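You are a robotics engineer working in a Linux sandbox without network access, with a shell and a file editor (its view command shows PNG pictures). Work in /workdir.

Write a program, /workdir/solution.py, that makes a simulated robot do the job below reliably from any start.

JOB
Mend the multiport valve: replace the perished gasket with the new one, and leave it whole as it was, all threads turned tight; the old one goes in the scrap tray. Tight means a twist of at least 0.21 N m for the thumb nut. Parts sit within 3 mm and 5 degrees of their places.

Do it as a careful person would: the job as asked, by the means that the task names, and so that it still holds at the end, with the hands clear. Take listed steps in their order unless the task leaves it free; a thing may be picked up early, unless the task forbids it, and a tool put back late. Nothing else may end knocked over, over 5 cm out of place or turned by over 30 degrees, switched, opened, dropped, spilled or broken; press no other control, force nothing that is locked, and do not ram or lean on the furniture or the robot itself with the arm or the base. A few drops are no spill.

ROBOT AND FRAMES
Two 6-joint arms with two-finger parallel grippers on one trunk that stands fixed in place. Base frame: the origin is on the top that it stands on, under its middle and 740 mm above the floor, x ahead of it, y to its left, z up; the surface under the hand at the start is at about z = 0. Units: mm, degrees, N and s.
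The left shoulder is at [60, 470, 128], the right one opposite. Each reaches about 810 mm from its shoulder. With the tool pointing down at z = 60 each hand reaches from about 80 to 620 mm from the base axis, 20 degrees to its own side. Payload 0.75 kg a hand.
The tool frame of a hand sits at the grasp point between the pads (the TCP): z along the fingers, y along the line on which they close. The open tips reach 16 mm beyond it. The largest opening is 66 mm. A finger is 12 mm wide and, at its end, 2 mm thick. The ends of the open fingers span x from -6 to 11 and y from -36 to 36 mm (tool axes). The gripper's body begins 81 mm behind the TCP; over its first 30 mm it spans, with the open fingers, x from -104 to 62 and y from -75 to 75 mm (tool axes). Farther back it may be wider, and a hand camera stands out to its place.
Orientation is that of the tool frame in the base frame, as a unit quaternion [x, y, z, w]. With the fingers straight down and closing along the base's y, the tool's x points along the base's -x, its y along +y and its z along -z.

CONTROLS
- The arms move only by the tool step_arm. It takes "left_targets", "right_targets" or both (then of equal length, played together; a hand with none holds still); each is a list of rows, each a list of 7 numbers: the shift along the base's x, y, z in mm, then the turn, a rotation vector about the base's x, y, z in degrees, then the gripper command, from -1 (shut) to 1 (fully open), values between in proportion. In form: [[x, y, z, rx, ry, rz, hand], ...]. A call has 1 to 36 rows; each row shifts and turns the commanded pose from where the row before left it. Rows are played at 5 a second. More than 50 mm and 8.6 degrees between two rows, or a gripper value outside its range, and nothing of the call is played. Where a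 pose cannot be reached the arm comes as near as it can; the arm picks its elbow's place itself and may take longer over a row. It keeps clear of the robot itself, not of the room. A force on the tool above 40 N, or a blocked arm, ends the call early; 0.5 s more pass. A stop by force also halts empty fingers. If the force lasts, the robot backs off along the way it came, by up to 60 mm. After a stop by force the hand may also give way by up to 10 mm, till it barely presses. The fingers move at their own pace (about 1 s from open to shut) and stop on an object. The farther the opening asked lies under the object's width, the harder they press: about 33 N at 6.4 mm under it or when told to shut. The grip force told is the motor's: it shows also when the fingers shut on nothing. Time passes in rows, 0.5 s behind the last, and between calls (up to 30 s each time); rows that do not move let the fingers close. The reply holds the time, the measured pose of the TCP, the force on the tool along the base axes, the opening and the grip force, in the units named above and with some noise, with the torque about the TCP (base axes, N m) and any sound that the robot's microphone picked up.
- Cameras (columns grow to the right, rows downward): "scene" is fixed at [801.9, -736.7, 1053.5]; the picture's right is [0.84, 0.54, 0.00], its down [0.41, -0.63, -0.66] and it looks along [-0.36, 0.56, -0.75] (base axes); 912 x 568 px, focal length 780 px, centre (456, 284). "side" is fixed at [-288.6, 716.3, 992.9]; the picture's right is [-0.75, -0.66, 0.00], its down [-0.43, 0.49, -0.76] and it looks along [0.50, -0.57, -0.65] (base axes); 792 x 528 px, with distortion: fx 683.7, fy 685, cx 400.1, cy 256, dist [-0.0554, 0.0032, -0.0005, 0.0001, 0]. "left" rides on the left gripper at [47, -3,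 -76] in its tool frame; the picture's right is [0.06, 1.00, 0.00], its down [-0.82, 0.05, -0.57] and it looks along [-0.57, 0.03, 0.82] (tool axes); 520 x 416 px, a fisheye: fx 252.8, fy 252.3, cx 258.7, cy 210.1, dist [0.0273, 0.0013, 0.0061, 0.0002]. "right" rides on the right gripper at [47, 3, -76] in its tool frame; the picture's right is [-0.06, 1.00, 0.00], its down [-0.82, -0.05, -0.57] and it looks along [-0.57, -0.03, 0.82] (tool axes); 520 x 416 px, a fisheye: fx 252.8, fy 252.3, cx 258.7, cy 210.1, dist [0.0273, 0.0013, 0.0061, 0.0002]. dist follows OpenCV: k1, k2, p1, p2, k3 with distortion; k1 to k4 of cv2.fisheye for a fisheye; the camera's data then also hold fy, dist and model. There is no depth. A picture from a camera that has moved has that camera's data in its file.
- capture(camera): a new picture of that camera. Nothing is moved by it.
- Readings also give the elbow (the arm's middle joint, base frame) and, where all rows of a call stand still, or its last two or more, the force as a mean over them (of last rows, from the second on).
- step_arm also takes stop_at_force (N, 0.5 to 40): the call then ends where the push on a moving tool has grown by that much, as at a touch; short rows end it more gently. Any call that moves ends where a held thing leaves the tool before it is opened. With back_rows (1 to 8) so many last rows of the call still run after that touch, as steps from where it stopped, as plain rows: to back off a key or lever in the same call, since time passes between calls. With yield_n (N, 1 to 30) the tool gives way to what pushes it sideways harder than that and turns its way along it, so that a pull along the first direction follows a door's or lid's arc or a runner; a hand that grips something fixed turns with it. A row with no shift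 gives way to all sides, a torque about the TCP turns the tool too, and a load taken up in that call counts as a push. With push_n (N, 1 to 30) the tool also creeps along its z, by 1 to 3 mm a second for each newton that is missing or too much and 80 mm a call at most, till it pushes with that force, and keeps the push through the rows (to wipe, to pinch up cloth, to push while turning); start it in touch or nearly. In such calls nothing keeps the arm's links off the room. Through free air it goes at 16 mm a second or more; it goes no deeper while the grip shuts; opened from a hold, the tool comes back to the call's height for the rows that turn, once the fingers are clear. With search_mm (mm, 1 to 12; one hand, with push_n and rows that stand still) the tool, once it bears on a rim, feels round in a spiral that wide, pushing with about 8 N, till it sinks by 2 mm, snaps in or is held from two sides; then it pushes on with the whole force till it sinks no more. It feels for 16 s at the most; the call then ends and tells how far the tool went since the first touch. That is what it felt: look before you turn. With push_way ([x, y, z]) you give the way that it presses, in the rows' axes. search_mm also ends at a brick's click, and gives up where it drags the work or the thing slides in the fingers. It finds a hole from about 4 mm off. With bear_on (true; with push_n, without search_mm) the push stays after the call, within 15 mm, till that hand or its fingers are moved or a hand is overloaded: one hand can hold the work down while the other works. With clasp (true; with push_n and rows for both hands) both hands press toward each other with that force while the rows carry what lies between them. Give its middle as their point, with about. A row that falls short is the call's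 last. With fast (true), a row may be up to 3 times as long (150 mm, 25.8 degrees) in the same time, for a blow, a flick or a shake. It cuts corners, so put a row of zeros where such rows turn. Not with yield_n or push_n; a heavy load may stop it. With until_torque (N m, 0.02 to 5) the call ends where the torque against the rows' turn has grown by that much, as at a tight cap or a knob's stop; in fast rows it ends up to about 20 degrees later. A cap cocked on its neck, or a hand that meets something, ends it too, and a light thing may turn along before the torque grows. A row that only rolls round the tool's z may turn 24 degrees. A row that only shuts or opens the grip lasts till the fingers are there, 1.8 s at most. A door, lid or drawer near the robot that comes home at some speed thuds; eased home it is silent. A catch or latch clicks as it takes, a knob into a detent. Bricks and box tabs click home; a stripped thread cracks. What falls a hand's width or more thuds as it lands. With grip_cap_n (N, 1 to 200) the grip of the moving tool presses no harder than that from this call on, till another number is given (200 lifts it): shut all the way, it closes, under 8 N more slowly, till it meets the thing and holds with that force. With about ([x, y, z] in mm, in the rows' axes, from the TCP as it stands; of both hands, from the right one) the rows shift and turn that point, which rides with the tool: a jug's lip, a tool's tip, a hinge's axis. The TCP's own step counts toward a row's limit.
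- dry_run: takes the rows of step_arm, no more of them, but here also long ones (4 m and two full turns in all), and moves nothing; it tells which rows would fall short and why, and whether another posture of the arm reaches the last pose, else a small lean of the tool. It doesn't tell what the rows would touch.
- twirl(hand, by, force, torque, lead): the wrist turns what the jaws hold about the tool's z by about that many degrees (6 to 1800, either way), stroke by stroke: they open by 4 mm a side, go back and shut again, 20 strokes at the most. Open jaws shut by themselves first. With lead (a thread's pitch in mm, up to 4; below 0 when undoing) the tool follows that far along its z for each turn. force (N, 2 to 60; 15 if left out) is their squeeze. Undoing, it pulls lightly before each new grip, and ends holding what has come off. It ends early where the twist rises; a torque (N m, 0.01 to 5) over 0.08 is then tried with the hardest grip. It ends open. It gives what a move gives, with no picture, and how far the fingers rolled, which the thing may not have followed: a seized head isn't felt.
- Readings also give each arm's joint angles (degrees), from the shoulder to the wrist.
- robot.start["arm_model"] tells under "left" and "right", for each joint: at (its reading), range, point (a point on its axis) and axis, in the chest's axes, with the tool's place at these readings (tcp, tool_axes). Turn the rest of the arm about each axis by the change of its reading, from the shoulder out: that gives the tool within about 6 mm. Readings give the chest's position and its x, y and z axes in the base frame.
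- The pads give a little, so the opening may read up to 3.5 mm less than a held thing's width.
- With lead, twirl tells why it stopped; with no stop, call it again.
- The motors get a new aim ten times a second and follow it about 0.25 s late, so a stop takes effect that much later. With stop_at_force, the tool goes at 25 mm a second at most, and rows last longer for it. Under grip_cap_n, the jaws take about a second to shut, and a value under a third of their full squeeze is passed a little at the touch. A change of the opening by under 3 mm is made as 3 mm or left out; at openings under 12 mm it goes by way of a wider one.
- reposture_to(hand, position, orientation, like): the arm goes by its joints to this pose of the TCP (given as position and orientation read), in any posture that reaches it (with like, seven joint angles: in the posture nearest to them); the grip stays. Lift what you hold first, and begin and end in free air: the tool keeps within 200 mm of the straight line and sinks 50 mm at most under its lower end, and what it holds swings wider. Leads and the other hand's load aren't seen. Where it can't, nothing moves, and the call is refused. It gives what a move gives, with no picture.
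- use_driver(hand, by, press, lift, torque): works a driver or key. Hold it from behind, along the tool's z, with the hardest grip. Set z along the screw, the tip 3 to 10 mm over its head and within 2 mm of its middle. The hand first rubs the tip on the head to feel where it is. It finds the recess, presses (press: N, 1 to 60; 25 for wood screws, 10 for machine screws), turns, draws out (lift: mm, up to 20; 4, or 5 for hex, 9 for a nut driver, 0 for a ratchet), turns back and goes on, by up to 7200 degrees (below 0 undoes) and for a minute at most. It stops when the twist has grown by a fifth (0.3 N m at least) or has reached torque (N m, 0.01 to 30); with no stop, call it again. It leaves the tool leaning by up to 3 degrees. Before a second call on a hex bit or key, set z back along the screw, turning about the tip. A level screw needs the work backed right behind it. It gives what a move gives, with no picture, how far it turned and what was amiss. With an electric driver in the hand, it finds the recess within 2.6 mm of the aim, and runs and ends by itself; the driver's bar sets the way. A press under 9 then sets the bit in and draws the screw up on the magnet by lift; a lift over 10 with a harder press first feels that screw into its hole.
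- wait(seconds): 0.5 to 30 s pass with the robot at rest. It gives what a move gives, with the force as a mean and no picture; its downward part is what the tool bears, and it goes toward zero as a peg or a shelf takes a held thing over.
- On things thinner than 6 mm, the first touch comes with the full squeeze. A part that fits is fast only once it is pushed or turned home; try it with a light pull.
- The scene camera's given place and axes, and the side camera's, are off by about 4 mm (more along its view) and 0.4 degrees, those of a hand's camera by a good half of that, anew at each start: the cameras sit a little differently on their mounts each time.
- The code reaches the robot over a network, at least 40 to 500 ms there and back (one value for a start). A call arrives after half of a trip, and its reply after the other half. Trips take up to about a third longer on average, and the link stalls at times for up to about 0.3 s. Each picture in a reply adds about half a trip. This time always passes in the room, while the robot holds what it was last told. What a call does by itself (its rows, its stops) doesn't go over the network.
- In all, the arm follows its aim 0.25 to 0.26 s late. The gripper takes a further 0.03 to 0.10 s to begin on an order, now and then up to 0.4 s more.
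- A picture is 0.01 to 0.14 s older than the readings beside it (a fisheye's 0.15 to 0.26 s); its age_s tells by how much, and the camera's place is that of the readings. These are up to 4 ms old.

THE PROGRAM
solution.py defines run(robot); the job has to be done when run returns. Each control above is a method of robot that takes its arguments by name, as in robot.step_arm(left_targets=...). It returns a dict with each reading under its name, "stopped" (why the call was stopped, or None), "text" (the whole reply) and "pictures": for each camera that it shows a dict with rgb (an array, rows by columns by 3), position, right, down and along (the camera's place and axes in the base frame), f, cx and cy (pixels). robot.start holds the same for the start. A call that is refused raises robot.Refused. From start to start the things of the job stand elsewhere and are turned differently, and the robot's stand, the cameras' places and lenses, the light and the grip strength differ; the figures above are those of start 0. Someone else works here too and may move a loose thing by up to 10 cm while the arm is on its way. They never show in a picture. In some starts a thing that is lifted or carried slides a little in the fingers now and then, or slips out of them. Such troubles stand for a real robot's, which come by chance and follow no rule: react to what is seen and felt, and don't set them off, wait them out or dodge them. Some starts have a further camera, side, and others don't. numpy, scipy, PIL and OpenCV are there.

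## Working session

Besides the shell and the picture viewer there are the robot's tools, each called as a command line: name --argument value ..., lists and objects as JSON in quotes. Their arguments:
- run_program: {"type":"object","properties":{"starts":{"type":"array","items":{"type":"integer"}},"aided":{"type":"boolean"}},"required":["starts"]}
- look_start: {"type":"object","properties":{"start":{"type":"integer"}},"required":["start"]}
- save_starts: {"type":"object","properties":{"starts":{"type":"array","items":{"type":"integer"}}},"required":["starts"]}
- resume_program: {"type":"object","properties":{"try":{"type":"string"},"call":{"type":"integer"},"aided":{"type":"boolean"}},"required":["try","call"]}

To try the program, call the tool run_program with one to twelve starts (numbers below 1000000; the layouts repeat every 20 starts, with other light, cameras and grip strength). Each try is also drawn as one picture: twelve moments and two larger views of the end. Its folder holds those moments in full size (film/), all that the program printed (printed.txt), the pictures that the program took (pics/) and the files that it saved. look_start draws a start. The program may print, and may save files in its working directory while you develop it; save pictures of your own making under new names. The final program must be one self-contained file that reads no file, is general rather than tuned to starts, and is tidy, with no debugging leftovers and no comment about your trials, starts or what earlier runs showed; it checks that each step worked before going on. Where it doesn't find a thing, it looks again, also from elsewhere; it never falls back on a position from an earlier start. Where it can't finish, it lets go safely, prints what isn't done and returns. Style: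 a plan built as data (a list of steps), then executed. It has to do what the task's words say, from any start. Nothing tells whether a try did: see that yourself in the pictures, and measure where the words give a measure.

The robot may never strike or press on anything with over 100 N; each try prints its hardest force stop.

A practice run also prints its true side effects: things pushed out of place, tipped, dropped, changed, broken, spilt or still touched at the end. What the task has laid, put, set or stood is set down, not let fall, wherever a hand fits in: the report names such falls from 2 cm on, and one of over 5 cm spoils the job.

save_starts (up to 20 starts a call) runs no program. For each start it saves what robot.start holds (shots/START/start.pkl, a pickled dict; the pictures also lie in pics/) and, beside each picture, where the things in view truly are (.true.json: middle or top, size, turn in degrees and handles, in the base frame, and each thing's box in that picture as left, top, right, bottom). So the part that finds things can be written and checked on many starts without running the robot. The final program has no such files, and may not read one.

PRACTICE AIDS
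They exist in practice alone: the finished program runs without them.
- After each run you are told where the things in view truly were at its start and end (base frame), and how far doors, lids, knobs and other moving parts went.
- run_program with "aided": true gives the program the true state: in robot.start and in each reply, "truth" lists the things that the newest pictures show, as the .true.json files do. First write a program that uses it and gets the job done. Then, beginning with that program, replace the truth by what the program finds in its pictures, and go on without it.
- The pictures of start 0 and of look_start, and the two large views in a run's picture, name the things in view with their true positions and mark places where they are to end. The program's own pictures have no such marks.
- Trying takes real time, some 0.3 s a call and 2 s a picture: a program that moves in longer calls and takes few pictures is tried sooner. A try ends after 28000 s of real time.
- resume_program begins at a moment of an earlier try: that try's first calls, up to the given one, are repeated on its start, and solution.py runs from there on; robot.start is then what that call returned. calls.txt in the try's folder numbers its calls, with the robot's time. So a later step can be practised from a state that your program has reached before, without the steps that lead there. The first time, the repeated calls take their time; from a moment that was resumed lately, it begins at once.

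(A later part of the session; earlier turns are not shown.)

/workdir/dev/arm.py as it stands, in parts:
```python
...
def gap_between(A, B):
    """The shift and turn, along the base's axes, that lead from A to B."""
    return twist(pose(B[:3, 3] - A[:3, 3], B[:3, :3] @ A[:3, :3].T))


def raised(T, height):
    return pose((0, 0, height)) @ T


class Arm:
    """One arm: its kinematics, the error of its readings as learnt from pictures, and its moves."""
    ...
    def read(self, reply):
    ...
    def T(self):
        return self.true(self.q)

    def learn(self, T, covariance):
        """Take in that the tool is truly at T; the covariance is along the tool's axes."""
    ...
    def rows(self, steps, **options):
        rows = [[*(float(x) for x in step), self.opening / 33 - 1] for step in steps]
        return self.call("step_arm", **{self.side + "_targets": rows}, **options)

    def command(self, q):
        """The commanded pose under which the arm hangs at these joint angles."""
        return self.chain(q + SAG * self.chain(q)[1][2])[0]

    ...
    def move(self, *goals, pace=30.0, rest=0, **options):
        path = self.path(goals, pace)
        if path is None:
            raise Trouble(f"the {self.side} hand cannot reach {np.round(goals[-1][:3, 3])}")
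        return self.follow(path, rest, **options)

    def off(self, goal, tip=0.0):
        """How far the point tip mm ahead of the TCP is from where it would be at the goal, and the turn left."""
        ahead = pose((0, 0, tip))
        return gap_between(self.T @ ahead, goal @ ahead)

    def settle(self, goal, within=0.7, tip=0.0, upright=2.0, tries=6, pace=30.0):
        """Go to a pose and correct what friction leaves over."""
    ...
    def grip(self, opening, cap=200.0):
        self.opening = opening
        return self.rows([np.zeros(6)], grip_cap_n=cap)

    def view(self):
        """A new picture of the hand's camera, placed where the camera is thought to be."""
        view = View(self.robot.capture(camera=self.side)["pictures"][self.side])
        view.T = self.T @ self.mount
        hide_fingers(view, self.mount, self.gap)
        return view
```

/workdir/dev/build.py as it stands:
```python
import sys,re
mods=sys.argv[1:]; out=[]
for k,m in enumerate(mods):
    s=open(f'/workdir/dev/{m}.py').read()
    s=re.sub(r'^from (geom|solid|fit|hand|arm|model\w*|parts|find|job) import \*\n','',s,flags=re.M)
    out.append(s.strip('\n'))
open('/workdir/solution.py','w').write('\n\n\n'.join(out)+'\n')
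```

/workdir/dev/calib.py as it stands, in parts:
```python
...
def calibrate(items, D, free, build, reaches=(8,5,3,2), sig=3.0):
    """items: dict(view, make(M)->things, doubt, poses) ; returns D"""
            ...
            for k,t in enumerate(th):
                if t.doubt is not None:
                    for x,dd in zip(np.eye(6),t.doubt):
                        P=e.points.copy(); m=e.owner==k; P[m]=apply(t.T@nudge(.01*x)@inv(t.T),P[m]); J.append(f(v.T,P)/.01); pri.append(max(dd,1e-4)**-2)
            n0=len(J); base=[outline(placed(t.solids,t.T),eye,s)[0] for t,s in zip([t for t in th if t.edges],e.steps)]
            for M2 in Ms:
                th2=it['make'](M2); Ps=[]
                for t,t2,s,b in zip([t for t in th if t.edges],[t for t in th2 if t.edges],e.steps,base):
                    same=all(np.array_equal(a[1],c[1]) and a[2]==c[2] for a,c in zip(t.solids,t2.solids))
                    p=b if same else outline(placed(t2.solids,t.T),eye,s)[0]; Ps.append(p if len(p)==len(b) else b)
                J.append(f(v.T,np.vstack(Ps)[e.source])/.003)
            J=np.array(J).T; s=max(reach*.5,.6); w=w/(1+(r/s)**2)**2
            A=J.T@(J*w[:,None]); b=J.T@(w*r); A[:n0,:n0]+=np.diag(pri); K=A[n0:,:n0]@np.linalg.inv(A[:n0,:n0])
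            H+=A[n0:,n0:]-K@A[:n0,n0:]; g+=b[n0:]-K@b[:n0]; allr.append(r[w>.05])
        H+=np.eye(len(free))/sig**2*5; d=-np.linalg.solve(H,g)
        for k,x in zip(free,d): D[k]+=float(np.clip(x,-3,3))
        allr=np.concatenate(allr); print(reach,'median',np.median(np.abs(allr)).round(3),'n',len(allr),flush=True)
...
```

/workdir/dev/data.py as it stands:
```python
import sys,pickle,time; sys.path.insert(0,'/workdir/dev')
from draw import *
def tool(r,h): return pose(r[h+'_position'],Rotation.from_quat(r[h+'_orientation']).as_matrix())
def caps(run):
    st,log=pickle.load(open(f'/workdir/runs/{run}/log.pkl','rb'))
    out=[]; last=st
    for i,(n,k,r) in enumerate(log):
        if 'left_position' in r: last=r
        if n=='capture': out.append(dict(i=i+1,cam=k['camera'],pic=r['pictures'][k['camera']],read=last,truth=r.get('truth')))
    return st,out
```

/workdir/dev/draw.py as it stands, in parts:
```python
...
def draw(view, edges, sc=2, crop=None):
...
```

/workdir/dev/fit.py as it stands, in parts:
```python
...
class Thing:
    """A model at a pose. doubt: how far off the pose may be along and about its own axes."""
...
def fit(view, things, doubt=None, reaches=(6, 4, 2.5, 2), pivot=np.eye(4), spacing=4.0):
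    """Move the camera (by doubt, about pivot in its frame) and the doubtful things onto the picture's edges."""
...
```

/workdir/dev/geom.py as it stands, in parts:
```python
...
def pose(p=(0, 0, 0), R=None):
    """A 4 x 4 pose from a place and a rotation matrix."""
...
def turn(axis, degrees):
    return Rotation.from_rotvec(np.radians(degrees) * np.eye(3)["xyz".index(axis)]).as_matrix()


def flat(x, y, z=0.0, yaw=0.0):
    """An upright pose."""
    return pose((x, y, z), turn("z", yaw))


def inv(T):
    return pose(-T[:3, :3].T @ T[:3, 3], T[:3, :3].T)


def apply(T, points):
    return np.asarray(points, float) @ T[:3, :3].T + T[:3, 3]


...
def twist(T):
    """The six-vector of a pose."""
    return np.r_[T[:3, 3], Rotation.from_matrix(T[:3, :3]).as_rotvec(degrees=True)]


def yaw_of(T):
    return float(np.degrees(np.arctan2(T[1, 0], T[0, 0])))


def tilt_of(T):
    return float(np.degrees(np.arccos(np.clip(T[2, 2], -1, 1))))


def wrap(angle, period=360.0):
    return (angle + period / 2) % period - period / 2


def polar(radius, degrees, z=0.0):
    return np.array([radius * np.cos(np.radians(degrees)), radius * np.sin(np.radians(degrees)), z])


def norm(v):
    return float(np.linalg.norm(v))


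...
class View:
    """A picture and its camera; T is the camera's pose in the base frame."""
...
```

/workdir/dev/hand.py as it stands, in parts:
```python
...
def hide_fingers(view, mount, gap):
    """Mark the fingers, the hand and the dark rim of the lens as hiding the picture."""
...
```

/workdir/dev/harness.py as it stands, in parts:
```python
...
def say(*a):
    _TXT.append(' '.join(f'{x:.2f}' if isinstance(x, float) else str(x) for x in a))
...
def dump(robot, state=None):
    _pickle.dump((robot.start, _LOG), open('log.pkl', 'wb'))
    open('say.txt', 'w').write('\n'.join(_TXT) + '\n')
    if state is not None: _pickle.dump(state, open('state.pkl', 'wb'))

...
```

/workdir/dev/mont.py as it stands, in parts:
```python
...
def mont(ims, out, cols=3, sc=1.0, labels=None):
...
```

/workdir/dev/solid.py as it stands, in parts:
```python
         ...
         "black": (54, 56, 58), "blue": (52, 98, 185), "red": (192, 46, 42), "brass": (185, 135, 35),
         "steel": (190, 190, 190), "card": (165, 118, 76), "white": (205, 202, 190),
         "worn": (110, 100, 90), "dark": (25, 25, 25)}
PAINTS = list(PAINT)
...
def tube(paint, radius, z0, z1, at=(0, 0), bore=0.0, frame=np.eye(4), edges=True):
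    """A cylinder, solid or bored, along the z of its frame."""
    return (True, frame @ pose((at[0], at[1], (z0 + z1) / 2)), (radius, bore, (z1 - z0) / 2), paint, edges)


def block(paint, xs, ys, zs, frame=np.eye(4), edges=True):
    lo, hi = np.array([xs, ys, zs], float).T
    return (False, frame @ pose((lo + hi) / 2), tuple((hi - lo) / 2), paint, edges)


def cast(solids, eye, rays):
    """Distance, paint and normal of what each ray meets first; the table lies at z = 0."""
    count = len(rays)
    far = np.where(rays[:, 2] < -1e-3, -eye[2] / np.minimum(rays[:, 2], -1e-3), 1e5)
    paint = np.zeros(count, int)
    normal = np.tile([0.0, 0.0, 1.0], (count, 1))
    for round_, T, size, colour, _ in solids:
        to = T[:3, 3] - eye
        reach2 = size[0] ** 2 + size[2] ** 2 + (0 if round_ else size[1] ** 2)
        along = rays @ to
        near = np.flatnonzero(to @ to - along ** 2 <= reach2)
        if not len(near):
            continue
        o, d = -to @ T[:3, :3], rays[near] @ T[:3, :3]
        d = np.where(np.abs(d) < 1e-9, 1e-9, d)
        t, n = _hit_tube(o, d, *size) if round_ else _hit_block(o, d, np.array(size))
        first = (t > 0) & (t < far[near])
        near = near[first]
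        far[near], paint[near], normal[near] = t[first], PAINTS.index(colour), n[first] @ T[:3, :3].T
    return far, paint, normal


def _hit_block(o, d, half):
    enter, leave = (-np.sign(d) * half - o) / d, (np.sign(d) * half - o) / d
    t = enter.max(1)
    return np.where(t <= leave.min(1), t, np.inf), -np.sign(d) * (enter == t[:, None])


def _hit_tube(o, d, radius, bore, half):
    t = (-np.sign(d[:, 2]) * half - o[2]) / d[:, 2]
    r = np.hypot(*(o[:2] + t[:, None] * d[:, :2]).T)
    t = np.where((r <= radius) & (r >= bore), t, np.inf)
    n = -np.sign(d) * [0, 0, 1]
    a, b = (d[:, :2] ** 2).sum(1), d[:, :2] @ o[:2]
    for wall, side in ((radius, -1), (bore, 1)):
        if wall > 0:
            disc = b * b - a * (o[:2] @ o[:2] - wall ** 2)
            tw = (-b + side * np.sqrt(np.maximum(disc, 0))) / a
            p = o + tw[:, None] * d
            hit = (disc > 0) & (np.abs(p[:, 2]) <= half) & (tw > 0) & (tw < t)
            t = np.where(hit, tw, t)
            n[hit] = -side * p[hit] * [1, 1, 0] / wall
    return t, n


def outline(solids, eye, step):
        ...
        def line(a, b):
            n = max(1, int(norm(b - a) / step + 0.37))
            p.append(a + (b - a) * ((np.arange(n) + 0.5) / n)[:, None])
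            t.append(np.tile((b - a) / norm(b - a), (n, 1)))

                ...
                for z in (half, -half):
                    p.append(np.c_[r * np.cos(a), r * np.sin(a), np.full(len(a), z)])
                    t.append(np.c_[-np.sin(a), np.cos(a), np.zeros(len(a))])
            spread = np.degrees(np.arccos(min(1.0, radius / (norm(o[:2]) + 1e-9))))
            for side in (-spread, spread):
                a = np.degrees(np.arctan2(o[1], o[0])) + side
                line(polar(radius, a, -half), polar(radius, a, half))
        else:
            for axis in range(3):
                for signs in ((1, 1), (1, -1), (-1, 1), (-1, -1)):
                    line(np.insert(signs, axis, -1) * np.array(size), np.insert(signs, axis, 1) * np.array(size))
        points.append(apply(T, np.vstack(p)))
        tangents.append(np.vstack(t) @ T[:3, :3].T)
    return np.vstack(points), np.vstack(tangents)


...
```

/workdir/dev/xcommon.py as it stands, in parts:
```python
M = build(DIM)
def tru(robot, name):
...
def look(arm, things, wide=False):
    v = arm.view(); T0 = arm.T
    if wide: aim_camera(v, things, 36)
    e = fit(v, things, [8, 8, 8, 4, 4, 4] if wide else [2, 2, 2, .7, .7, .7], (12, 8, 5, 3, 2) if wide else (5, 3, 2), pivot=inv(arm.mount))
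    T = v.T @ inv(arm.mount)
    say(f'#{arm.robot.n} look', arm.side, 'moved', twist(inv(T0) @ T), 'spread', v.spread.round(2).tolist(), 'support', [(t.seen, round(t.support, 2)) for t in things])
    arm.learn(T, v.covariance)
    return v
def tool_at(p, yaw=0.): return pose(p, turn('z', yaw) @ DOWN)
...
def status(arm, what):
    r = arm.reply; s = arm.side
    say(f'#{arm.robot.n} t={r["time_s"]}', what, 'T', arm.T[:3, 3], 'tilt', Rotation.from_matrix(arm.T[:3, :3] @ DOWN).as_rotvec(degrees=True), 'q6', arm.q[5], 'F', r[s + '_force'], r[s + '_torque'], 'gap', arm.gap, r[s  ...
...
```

View /workdir/pics/v.png

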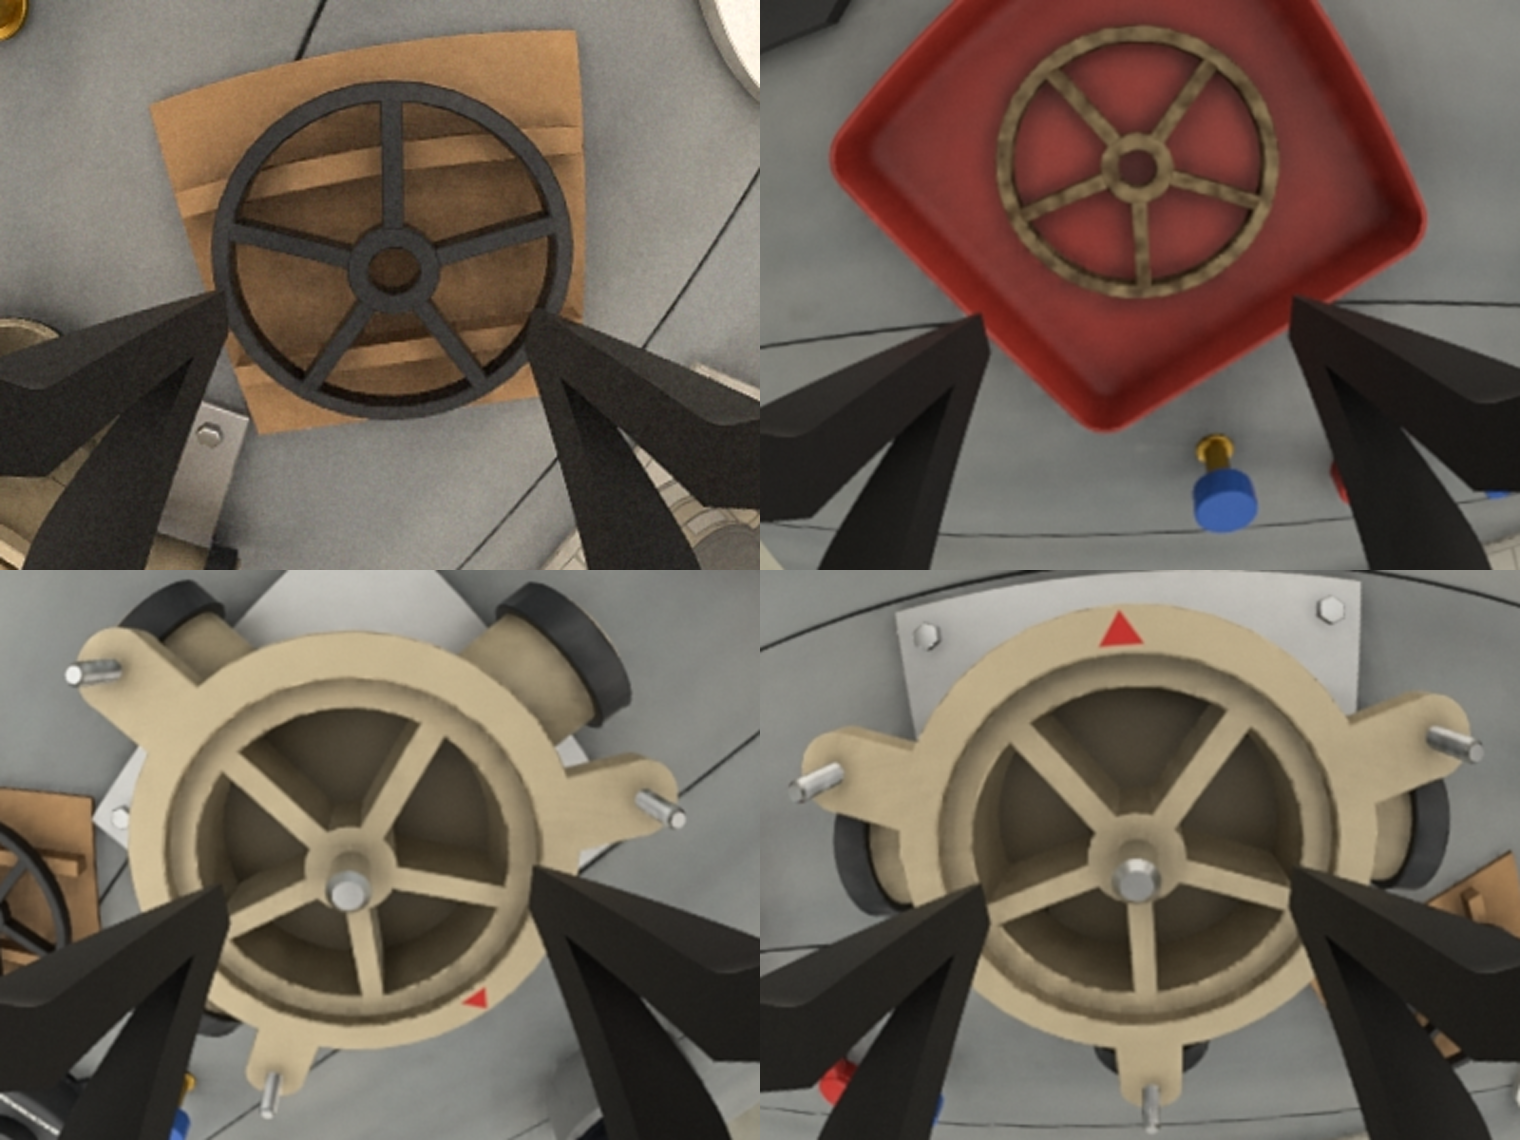

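```bash
cd /workdir
python3 - <<'E'
s=open('dev/solid.py').read()
a=s.index('def block('); b=s.index('def cast(')
s=s[:a]+'''def prism(paint, corners, z0, z1, frame=np.eye(4), edges=True):
    """An upright prism on a convex polygon, whose corners go round to the left."""
    corners = np.array(corners, float)
    middle = corners.mean(0)
    return (False, frame @ pose((*middle, (z0 + z1) / 2)), (corners - middle, (z1 - z0) / 2), paint, edges)


def block(paint, xs, ys, zs, frame=np.eye(4), edges=True):
    return prism(paint, [(xs[0], ys[0]), (xs[1], ys[0]), (xs[1], ys[1]), (xs[0], ys[1])], *zs, frame, edges)


'''+s[b:]
s=s.replace("reach2 = size[0] ** 2 + size[2] ** 2 + (0 if round_ else size[1] ** 2)","reach2 = size[-1] ** 2 + (size[0] ** 2 if round_ else (size[0] ** 2).sum(1).max())")
s=s.replace("_hit_block(o, d, np.array(size))","_hit_prism(o, d, *size)")
a=s.index('def _hit_block'); b=s.index('def _hit_tube')
s=s[:a]+'''def _hit_prism(o, d, corners, half):
    sides = (np.roll(corners, -1, 0) - corners)[:, ::-1] * [1, -1]
    sides /= np.linalg.norm(sides, axis=1)[:, None]
    faces = np.vstack([np.c_[sides, np.zeros(len(sides))], [0, 0, 1], [0, 0, -1]])
    rate = d @ faces.T + 1e-12
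    t = (np.r_[(sides * corners).sum(1), half, half] - faces @ o) / rate
    enter, leave = np.where(rate < 0, t, -np.inf), np.where(rate > 0, t, np.inf)
    return np.where(enter.max(1) <= leave.min(1), enter.max(1), np.inf), faces[enter.argmax(1)]


'''+s[b:]
a=s.index('            for axis in range(3):'); b=s.index('        points.append(apply(T, np.vstack(p)))')
s=s[:a]+'''            corners, half = size
            for a, b in zip(corners, np.roll(corners, -1, 0)):
                line(np.r_[a, half], np.r_[b, half])
                if half > 0.2:
                    line(np.r_[a, -half], np.r_[b, -half])
                    line(np.r_[a, -half], np.r_[a, half])
'''+s[b:]
s=s.replace('''"worn": (110, 100, 90), "dark": (25, 25, 25)}''','''"worn": (120, 98, 62), "pit": (70, 60, 45)}''').replace('"white": (205, 202, 190)','"white": (225, 222, 210)')
open('dev/solid.py','w').write(s)
s=open('dev/calib.py').read()
s=s.replace("and a[2]==c[2] for","and all(np.array_equal(u,w) for u,w in zip(a[2],c[2])) for")
open('dev/calib.py','w').write(s)
E
cat > dev/model2.py <<'E'
from fit import *
DIM=dict(plate=84.75, plate_z=4.2, body_r=59, fl_r=62.8, fl_z0=67, lug_r=10.7, lug_z0=65, port_z=34.1, port_r=21.5, ring_r=25.15, ring0=85.6, ring1=97.7, port1=98.7, port_bore=17, cov_r=57.2, cov_z=107.6, covfl_r=62.9, covfl_z=80.6, ear_r=10.7, lugw=9.0, earw=9.0, boss_r=19.2, boss_z=123.7, knob_r=14.33, knob_z0=112.3, knob_z1=127., shank_r=5.9, foot_r=9.0, foot_z=84.3, hub_r=14.95, hub_z0=129.8, hub_z1=147.7, arm_w=7.67, arm_z0=136, arm_z1=146.5, arm_l=65.1,
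 recess=53., ledge=44., wall=3., hub=12., pin_r=5., pin_z=85., stud_r=2.7, stud_z=93., hole=5., bore=10., m0=54.5, m1=61., mw=3.5,
 g_r=51.5, g_in=46., g_w=2.7, g_hub=12., g_bore=6.5, g_z=77., disc_r=50., disc_z=87., stem_r=9., stem_z=143., a0=24., a1=44., aw=8., b0=-4., b1=6., bw=4.5, collar_r=12., collar_z=95.,
 card=62., card_z=2., ridge_y=27., ridge_w=3., ridge_l=58., tray=80., tray_in=77., tray_z=32., floor=4.)
LUGS=(0.,115.,-115.)
def build(D):
    d = type('D', (), D)
    body = [block('plate', (-d.plate, d.plate), (-d.plate, d.plate), (0, d.plate_z)), tube('beige', d.body_r, d.plate_z, d.fl_z0, bore=d.ledge + .2)]
    for a in (0, 90, -90):
        f = flat(0, 0, d.port_z, a) @ pose(R=turn('y', 90))
        body += [tube('beige', d.port_r, 50, d.port1, bore=d.port_bore, frame=f), tube('black', d.ring_r, d.ring0, d.ring1, bore=d.port_r - 0.5, frame=f)]
    cover = []
    for a in LUGS:
        f = flat(0, 0, 0, a)
        body += [tube('beige', d.lug_r, d.lug_z0, 75, (84, 0), frame=f), block('beige', (55, 84), (-d.lugw, d.lugw), (d.lug_z0, 75), f), tube('steel', d.stud_r, 75, d.stud_z, (84, 0), frame=f)]
        cover += [tube('black', d.ear_r, 75, d.covfl_z, (84, 0), d.hole, frame=f), block('black', (55, 78.5), (-d.earw, d.earw), (75, d.covfl_z), f)]
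    body += [tube('beige', d.fl_r, d.fl_z0, 75, bore=d.recess)]
    inside = [tube('pit', d.ledge + .1, 20, 68, bore=d.ledge - .1, edges=False), tube('pit', d.ledge, 20, 30, edges=False), tube('beige', d.recess, 68, 69, bore=d.ledge), prism('red', [(-d.m1, 0), (-d.m0, -d.mw), (-d.m0, d.mw)], 75, 75.1)]
    for k in range(5):
        f = flat(0, 0, 0, 72 * k)
        inside += [block('beige', (10, d.ledge + 1), (-d.wall, d.wall), (68.7, 69), f), block('pit', (10, d.ledge), (-d.wall, d.wall), (30, 68.7), f, edges=False)]
    inside += [tube('pit', d.hub, 30, 68.7, edges=False), tube('beige', d.hub, 68.7, 69), tube('steel', d.pin_r, 69, d.pin_z)]
    cover += [tube('black', d.covfl_r, 75, d.covfl_z), tube('black', d.cov_r, d.covfl_z, d.cov_z), tube('black', d.boss_r, d.cov_z, d.boss_z, bore=d.bore)]
    nut = [tube('brass', d.foot_r, 81, d.foot_z), tube('brass', d.shank_r, d.foot_z, d.knob_z0), tube('blue', d.knob_r, d.knob_z0, d.knob_z1)]
    lever = [block('red', (-d.arm_l, 0), (-d.arm_w, d.arm_w), (d.arm_z0, d.arm_z1)), tube('red', d.hub_r, d.hub_z0, d.hub_z1)]
    def gasket(p): return [tube(p, d.g_r, 69, d.g_z, bore=d.g_in)] + [block(p, (d.g_hub - 1, d.g_in + 1), (-d.g_w, d.g_w), (69, d.g_z), flat(0, 0, 0, 72 * k)) for k in range(5)] + [tube(p, d.g_hub, 69, d.g_z, bore=d.g_bore)]
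    rotor = [tube('white', d.disc_r, 77, d.disc_z), prism('red', [(-d.a1, 0), (-d.a0, -d.aw), (-d.a0, d.aw)], d.disc_z, d.disc_z + .1), prism('red', [(-d.b1, 0), (-d.b0, -d.bw), (-d.b0, d.bw)], d.stem_z, d.stem_z + .1), tube('white', d.stem_r, d.disc_z, d.stem_z)]
    card = [block('card', (-d.ridge_l, d.ridge_l), (s * d.ridge_y - d.ridge_w, s * d.ridge_y + d.ridge_w), (d.card_z, 12)) for s in (1, -1)] + [block('card', (-d.card, d.card), (-d.card, d.card), (0, d.card_z))]
    tray = [block('red', (d.tray_in, d.tray), (-72, 72), (0, d.tray_z), flat(0, 0, 0, 90 * k)) for k in range(4)] + [block('red', (-d.tray_in, d.tray_in), (-d.tray_in, d.tray_in), (0, d.floor), edges=False)]
    return dict(body=body, open=body + inside, cover=cover, nut=nut, lever=lever, new=gasket('black'), old=gasket('worn'), rotor=rotor, card=card, tray=tray)
def assembled(M, V):
    return [Thing(M['body'], V), Thing(M['cover'], V), Thing(M['lever'], V)] + [Thing(M['nut'], V @ pose(polar(84, a))) for a in LUGS]
E
cat > dev/t20.py <<'E'
from calib import *
from arm import *
from model2 import *
def views(run):
    st,c=caps(run); arms={}
    for side,dd in pickle.load(open(f'/workdir/runs/{run}/state.pkl','rb')).items():
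        a=Arm.__new__(Arm); a.__dict__.update(dd); arms[side]=a
    out={}
    for x in c:
        if x['cam'] not in arms: continue
        a=arms[x['cam']]; a.read(x['read']); v=View(x['pic']); v.T=a.T@a.mount; hide_fingers(v,a.mount,a.gap); v.tool=a.T; v.mount=a.mount; out[x['i']]=v
    return out
if __name__=='__main__':
    V=flat(240,0); dd=[2,2,2,.7,.7,.7]; items=[]
    def add(v,make,doubt=dd): items.append(dict(view=v,make=make,doubt=doubt))
    v13,v14,v15=views('013_start3'),views('014_start3'),views('015_start3')
    free=[1,1,.01,.01,.01,2]
    for i in (52,54,56,58): add(v13[i],lambda M:[Thing(M['body'],V),Thing(M['cover'],V,[.5,.5,.01,.01,.01,.5]),Thing(M['rotor'],V,[.3,.3,.01,.01,.01,1])])
    for i in (3,12): add(v14[i],lambda M:[Thing(M['body'],V),Thing(M['cover'],V,[.5,.5,.01,.01,.01,.5]),Thing(M['rotor'],V,[.3,.3,.01,.01,.01,1])])
    add(v14[20],lambda M:[Thing(M['body'],V),Thing(M['cover'],flat(239,0,91),[1,1,.5,.5,.5,1])])
    for i in (33,35,37,39,43): add(v14[i],lambda M:[Thing(M['open'],V),Thing(M['old'],V),Thing(M['rotor'],V,[.3,.3,.01,.01,.01,1])])
    for i in (65,67,69,71): add(v14[i],lambda M:[Thing(M['open'],V),Thing(M['old'],V,[.3,.3,.01,.01,.01,1])])
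    for i in (50,52,54,56): add(v15[i],lambda M:[Thing(M['open'],V)])
    for i in (3,5,7): add(v15[i],lambda M:[Thing(M['new'],flat(348,163,-57,43),[2,2,.01,.01,.01,1]),Thing(M['card'],flat(348,163,0,33),[2,2,.01,.01,.01,1])],[.5,.5,.5,.2,.2,.2])
    for i in (44,47): add(v15[i],lambda M:[Thing(M['old'],flat(239,-317,-65),[2,2,.01,.01,.01,1]),Thing(M['tray'],flat(236,-318,0,34),[2,2,.01,.01,.01,1])],[.5,.5,.5,.2,.2,.2])
    fr='plate fl_r fl_z0 lug_r lugw earw lug_z0 port_z port_r ring_r ring0 ring1 cov_r cov_z covfl_r covfl_z ear_r boss_r boss_z recess ledge wall hub pin_r pin_z stud_r stud_z hole bore m0 m1 mw g_r g_in g_w g_hub g_bore disc_r disc_z stem_r a0 a1 aw b0 b1 bw card card_z ridge_y ridge_w ridge_l tray tray_in'.split()
    D=calibrate(items,DIM,fr,build,reaches=(8,6,4,3,2))
    pickle.dump(D,open('/workdir/dev/D2.pkl','wb'))
    M=build(D); ims=[]
    for k in (2,6,9,14,18,20,23):
        it=items[k]; th=it['things']; e=fit(it['view'],th,it['doubt'],(2,)); ims.append(draw(it['view'],e,2,(110,0,410,250)))
    mont(ims[:6],'/workdir/pics/v.png',3)
E
cd dev; time timeout 550 python3 t20.py
```

```text
8 median 0.445 n 17061
6 median 0.241 n 16905
4 median 0.206 n 16666
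3 median 0.192 n 16542
2 median 0.185 n 16287
plate=84.70, fl_r=63.79, fl_z0=67.55(+-1.3), lug_r=11.03, lugw=10.90, earw=8.82, lug_z0=65.67(+-0.3), port_z=34.02, port_r=21.50, ring_r=25.20, ring0=85.66, ring1=97.77, cov_r=57.43, cov_z=107.02(+-0.2), covfl_r=62.88, covfl_z=80.60(+-0.2), ear_r=10.88, boss_r=19.54, boss_z=124.61(+-0.2), recess=52.78, ledge=44.97, wall=3.50, hub=13.09, pin_r=5.46, pin_z=81.40(+-0.2), stud_r=2.20, stud_z=93.12, hole=3.96, bore=9.64, m0=54.62, m1=62.51(+-0.2), mw=4.84(+-0.2), g_r=52.07, g_in=46.44, g_w=2.63, g_hub=12.89, g_bore=7.01, disc_r=50.26, disc_z=84.69(+-0.3), stem_r=8.92, a0=21.45, a1=44.95(+-0.3), aw=10.86, b0=-3.93, b1=5.60(+-0.3), bw=4.24, card=62.42, card_z=3.32(+-0.3), ridge_y=29.60(+-0.2), ridge_w=3.21(+-0.2), ridge_l=58.36(+-0.2), tray=80.82, tray_in=78.73(+-0.2)
real	0m26.146s
user	0m38.008s
sys	0m0.156s
```

View /workdir/pics/v.png

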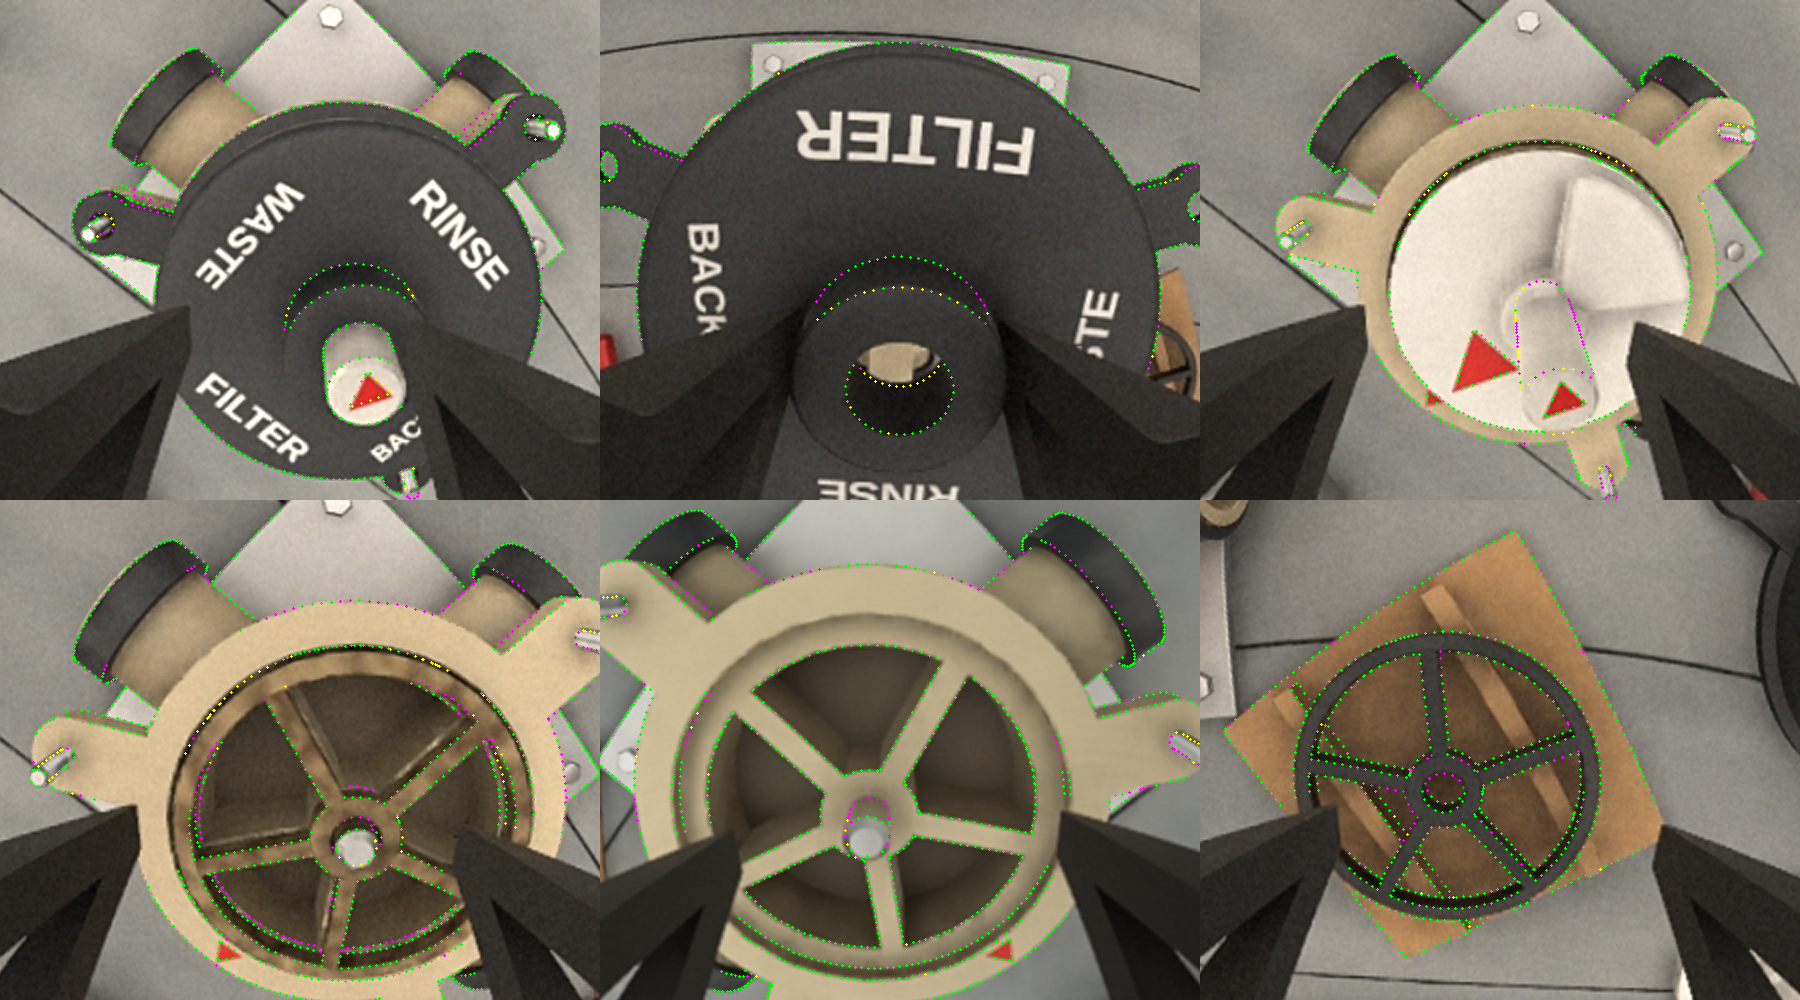

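```bash
cd /workdir; cat > dev/parts.py <<'E'
from hand import *


# ---------------------------------------------------------------- the things of the job
# Each model has its origin on its axis, at its underside; the arrows and the lever point along -x.

STUDS = [polar(84, angle) for angle in (0, 115, -115)]
SPOKES = [flat(0, 0, 0, 72 * k) for k in range(5)]
EARS = [flat(0, 0, 0, angle) for angle in (0, 115, -115)]
PORTS = [flat(0, 0, 34, angle) @ pose(R=turn("y", 90)) for angle in (0, 90, -90)]


def arrow(tip, base, half_width, z):
    return prism("red", [(-tip, 0), (-base, -half_width), (-base, half_width)], z, z + 0.1)


def wheel(paint):
    return ([tube(paint, 52.0, 0, 8, bore=46.4)] + [block(paint, (12, 47), (-2.6, 2.6), (0, 8), f) for f in SPOKES]
            + [tube(paint, 12.9, 0, 8, bore=7.0)])


BODY = ([block("plate", (-84.7, 84.7), (-84.7, 84.7), (0, 4.2)), tube("beige", 59, 4.2, 67.5, bore=45.2)]
        + [tube("beige", 21.5, 50, 98.7, bore=17, frame=f) for f in PORTS]
        + [tube("black", 25.2, 85.7, 97.8, bore=21, frame=f) for f in PORTS]
        + [tube("beige", 11.0, 65.7, 75, (84, 0), frame=f) for f in EARS]
        + [block("beige", (55, 84), (-10.9, 10.9), (65.7, 75), f) for f in EARS]
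        + [tube("steel", 2.3, 75, 93, (84, 0), frame=f) for f in EARS]
        + [tube("beige", 63.8, 67.5, 75, bore=52.8)])
CHAMBERS = ([tube("pit", 45.1, 20, 68, bore=44.9, edges=False), tube("pit", 45, 20, 30, edges=False),
             tube("beige", 52.8, 68, 69, bore=45), arrow(62.5, 54.6, 4.8, 75)]
            + [block("beige", (10, 46), (-3.5, 3.5), (68.7, 69), f) for f in SPOKES]
            + [block("pit", (10, 45), (-3.5, 3.5), (30, 68.7), f, edges=False) for f in SPOKES]
            + [tube("pit", 13.1, 30, 68.7, edges=False), tube("beige", 13.1, 68.7, 69), tube("steel", 5.5, 69, 81.4)])
COVER = ([tube("black", 10.9, 0, 5.6, (84, 0), 4.0, f) for f in EARS]
         + [block("black", (55, 78.5), (-8.8, 8.8), (0, 5.6), f) for f in EARS]
         + [tube("black", 62.9, 0, 5.6, bore=54), tube("black", 57.4, 5.6, 32, bore=9.6),
            tube("black", 19.5, 32, 49.6, bore=9.6)])
ROTOR = [tube("white", 50.2, 0, 7.8), arrow(45, 21.5, 10.9, 7.8), arrow(5.6, -3.9, 4.2, 66), tube("white", 8.9, 7.8, 66)]
NUT = [tube("brass", 9.0, 0, 3.3), tube("brass", 5.9, 3.3, 31.3), tube("blue", 14.3, 31.3, 46)]
LEVER = [block("red", (-65.1, 0), (-7.7, 7.7), (7, 17.5)), tube("red", 14.95, 0.8, 18.7)]
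CARD = ([block("card", (-58.4, 58.4), (y - 3.2, y + 3.2), (3, 12)) for y in (29.6, -29.6)]
        + [block("card", (-62.3, 62.3), (-62.3, 62.3), (0, 3))])
TRAY = ([block("red", (78, 80.5), (-72, 72), (0, 32), flat(0, 0, 0, 90 * k)) for k in range(4)]
        + [block("red", (-78, 78), (-78, 78), (0, 4), edges=False)])
E
cat > dev/x9.py <<'E'
RESUME = '015_start3'
V = flat(240, 0)
def relax(a):
    a.rows([gap_between(a.command(a.q + a.lag), a.command(a.q)), np.zeros(6)]); a.lag = np.zeros(6)
def tt(robot, name, near=None):
    ts = [t for t in robot.truth if t['name'] == name]
    if near is not None: ts.sort(key=lambda t: norm(np.array(t['centre'][:2]) - near[:2]))
    return (ts[0]['centre'], wrap(ts[0]['yaw'] + 90), ts[0]['tilt']) if ts else None
def show(T): return T[:3, 3], round(yaw_of(T), 1), round(tilt_of(T), 1)
def pick(robot, a, name, solids, T, rel, opening, others=()):
    a.grip(opening); g = T @ rel
    a.move(raised(a.T, max(1, 185 - a.T[2, 3])), pose([*g[:2, 3], 185], g[:3, :3]), raised(g, 35), rest=2)
    th = Thing(solids, T, [4, 4, 1.5, .3, .3, 4]); v = a.view(); fit(v, [th, *others], None, (12, 8, 5, 3, 2))
    say(name, 'seen', show(th.T), th.seen, th.support, 'truth', tt(robot, name, T[:3, 3]))
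    g = flat(*th.T[:3, 3], yaw_of(th.T)) @ rel
    a.move(g, pace=8, rest=2); a.settle(g, tries=3, upright=1.2); relax(a); a.grip(0); status(a, 'grip')
    hold = inv(a.T) @ th.T
    a.move(raised(g, 25), pace=5, rest=2)
    return inhand(robot, a, name, solids, hold, others)
def inhand(robot, a, name, solids, hold, others=(), fixed=()):
    th = Thing(solids, a.T @ hold, [1.5, 1.5, 1.5, 2, 2, 2]); v = a.view(); T0 = a.T
    fit(v, [th, *others, *fixed], [1.5, 1.5, 1.5, .5, .5, .5] if fixed else None, (8, 5, 3, 2), pivot=inv(a.mount))
    T = v.T @ inv(a.mount); new = inv(T) @ th.T
    if fixed: a.learn(T, v.covariance)
    say(f'#{robot.n}', name, 'in hand', twist(inv(hold) @ new), 'spread', th.spread.round(2).tolist(), th.seen, th.support, 'cam', twist(inv(T0) @ T), [(t.seen, round(t.support, 2)) for t in fixed], '\n      at', show(a.T @ new), 'truth', tt(robot, name, th.T[:3, 3]))
    return new
def insert(robot, a, name, solids, hold, seat, mouth, clear, fixed, opening):
    g = seat @ inv(hold)
    top = max(185, g[2, 3] + clear)
    a.move(raised(a.T, max(1, top - a.T[2, 3])), pose([*g[:2, 3], top], g[:3, :3]), raised(g, clear), rest=2)
    hold = inhand(robot, a, name, solids, hold, (), fixed); g = seat @ inv(hold)
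    for m in mouth:
        a.move(raised(g, m + 3), pace=5, rest=2); hold = inhand(robot, a, name, solids, hold, (), fixed); g = seat @ inv(hold)
        say('settle', a.settle(raised(g, m + 2), within=.5, tries=4, upright=1.5), a.off(g))
        a.move(raised(g, max(m - 8, -2)), pace=2, rest=2); status(a, 'in'); say('   off', a.off(g), tt(robot, name))
    a.move(raised(g, -2), pace=2, rest=2); status(a, 'seated'); say('   off', a.off(g)); hold = inhand(robot, a, name, solids, hold, (), fixed)
    relax(a); a.grip(opening); a.move(raised(g, 40), pace=6, rest=2)
    th = Thing(solids, seat, [1, 1, 1, 1, 1, 2]); v = a.view(); fit(v, [th, *fixed], [1.5, 1.5, 1.5, .5, .5, .5], (6, 4, 3, 2), pivot=inv(a.mount))
    say(name, 'left at', twist(inv(seat) @ th.T), th.spread.round(2).tolist(), th.seen, th.support, tt(robot, name))
def experiment(robot, L, R):
    R.move(raised(R.T, 70), tool_at([230, -380, 220]))
    body = Thing(BODY + CHAMBERS, V); a = L
    for p, yaw in (([240, 40, 150], 0), ([260, 0, 140], -70)):
        a.move(tool_at(p, yaw), rest=2); look(a, [body])
    hold = pick(robot, a, 'new gasket', wheel('black'), flat(348, 163, 12, 43), tool_at([25, 0, 18.5]), 18, [Thing(CARD, flat(348, 163, 0, 33), [4, 4, 1, .1, .1, 2])])
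    insert(robot, a, 'new gasket', wheel('black'), hold, raised(V, 69), [14], 40, [body], 18)
    gasket = Thing(wheel('black'), raised(V, 69), edges=False)
    hold = pick(robot, a, 'valve rotor', ROTOR, flat(430, 320, 0, 0), tool_at([0, 0, 59]), 36)
    insert(robot, a, 'valve rotor', ROTOR, hold, raised(V, 77), [7], 35, [body, gasket], 36)
    rotor = Thing(ROTOR, raised(V, 77), edges=False)
    hold = pick(robot, a, 'valve cover', COVER, flat(271, 328, 0, 0), tool_at([0, 0, 51]), 54)
    insert(robot, a, 'valve cover', COVER, hold, raised(V, 75), [40, 18], 85, [Thing(BODY, V), rotor], 54)
E
sed -i 's/^M = build(DIM)$//' dev/xcommon.py
python3 dev/build.py geom solid fit hand parts arm harness xcommon x9; tail -1 runs/015_start3/calls.txt
```

```text
331 665.6 s capture
```

resume_program --try "015_start3" --call 331 --aided true

```text
start 3: the program ran to its end; ended at 793 s after 84 calls; force stops 0; side effects: none; picture: runs/016_start3/film.png
truly, at the start (base frame, mm): new gasket middle [348.0, 163.0, 16.0], turned -47.0 degrees; valve cover middle [258.0, 0.0, 100.0], turned -90.0 degrees; thumb nut middle [324.0, 0.0, 104.0], turned -90.0 degrees; thumb nut middle [205.0, 76.0, 104.0], turned -90.0 degrees; thumb nut middle [205.0, -76.0, 104.0], turned -90.0 degrees; selector lever middle [214.0, 0.0, 139.0], turned -90.0 degrees; valve scrap top [236.0, -319.0, 4.0], turned -56.0 degrees; packing card middle [348.0, 163.0, 6.0], turned -57.0 degrees; scrap tray middle [236.0, -319.0, 16.0], turned -56.0 degrees; leaflet middle [596.0, -19.0, 133.0], turned -83.0 degrees
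truly, at the end (base frame, mm): new gasket middle [241.0, 0.0, 73.0], turned -90.0 degrees; valve rotor middle [240.0, 0.0, 110.0], turned -90.0 degrees; valve cover middle [258.0, -1.0, 100.0], turned -90.0 degrees; thumb nut middle [381.0, -285.0, 23.0], turned 4.0 degrees; thumb nut middle [200.0, 200.0, 23.0], turned 61.0 degrees; thumb nut middle [379.0, -129.0, 23.0], turned -171.0 degrees; selector lever middle [374.0, -202.0, 9.0], turned -90.0 degrees; perished gasket middle [239.0, -317.0, 8.0], turned -90.0 degrees; valve scrap top [236.0, -318.0, 4.0], turned -56.0 degrees; scrap tray middle [236.0, -318.0, 16.0], turned -56.0 degrees; packing card middle [348.0, 164.0, 6.0], turned -57.0 degrees; leaflet middle [596.0, -19.0, 133.0], turned -83.0 degrees
```

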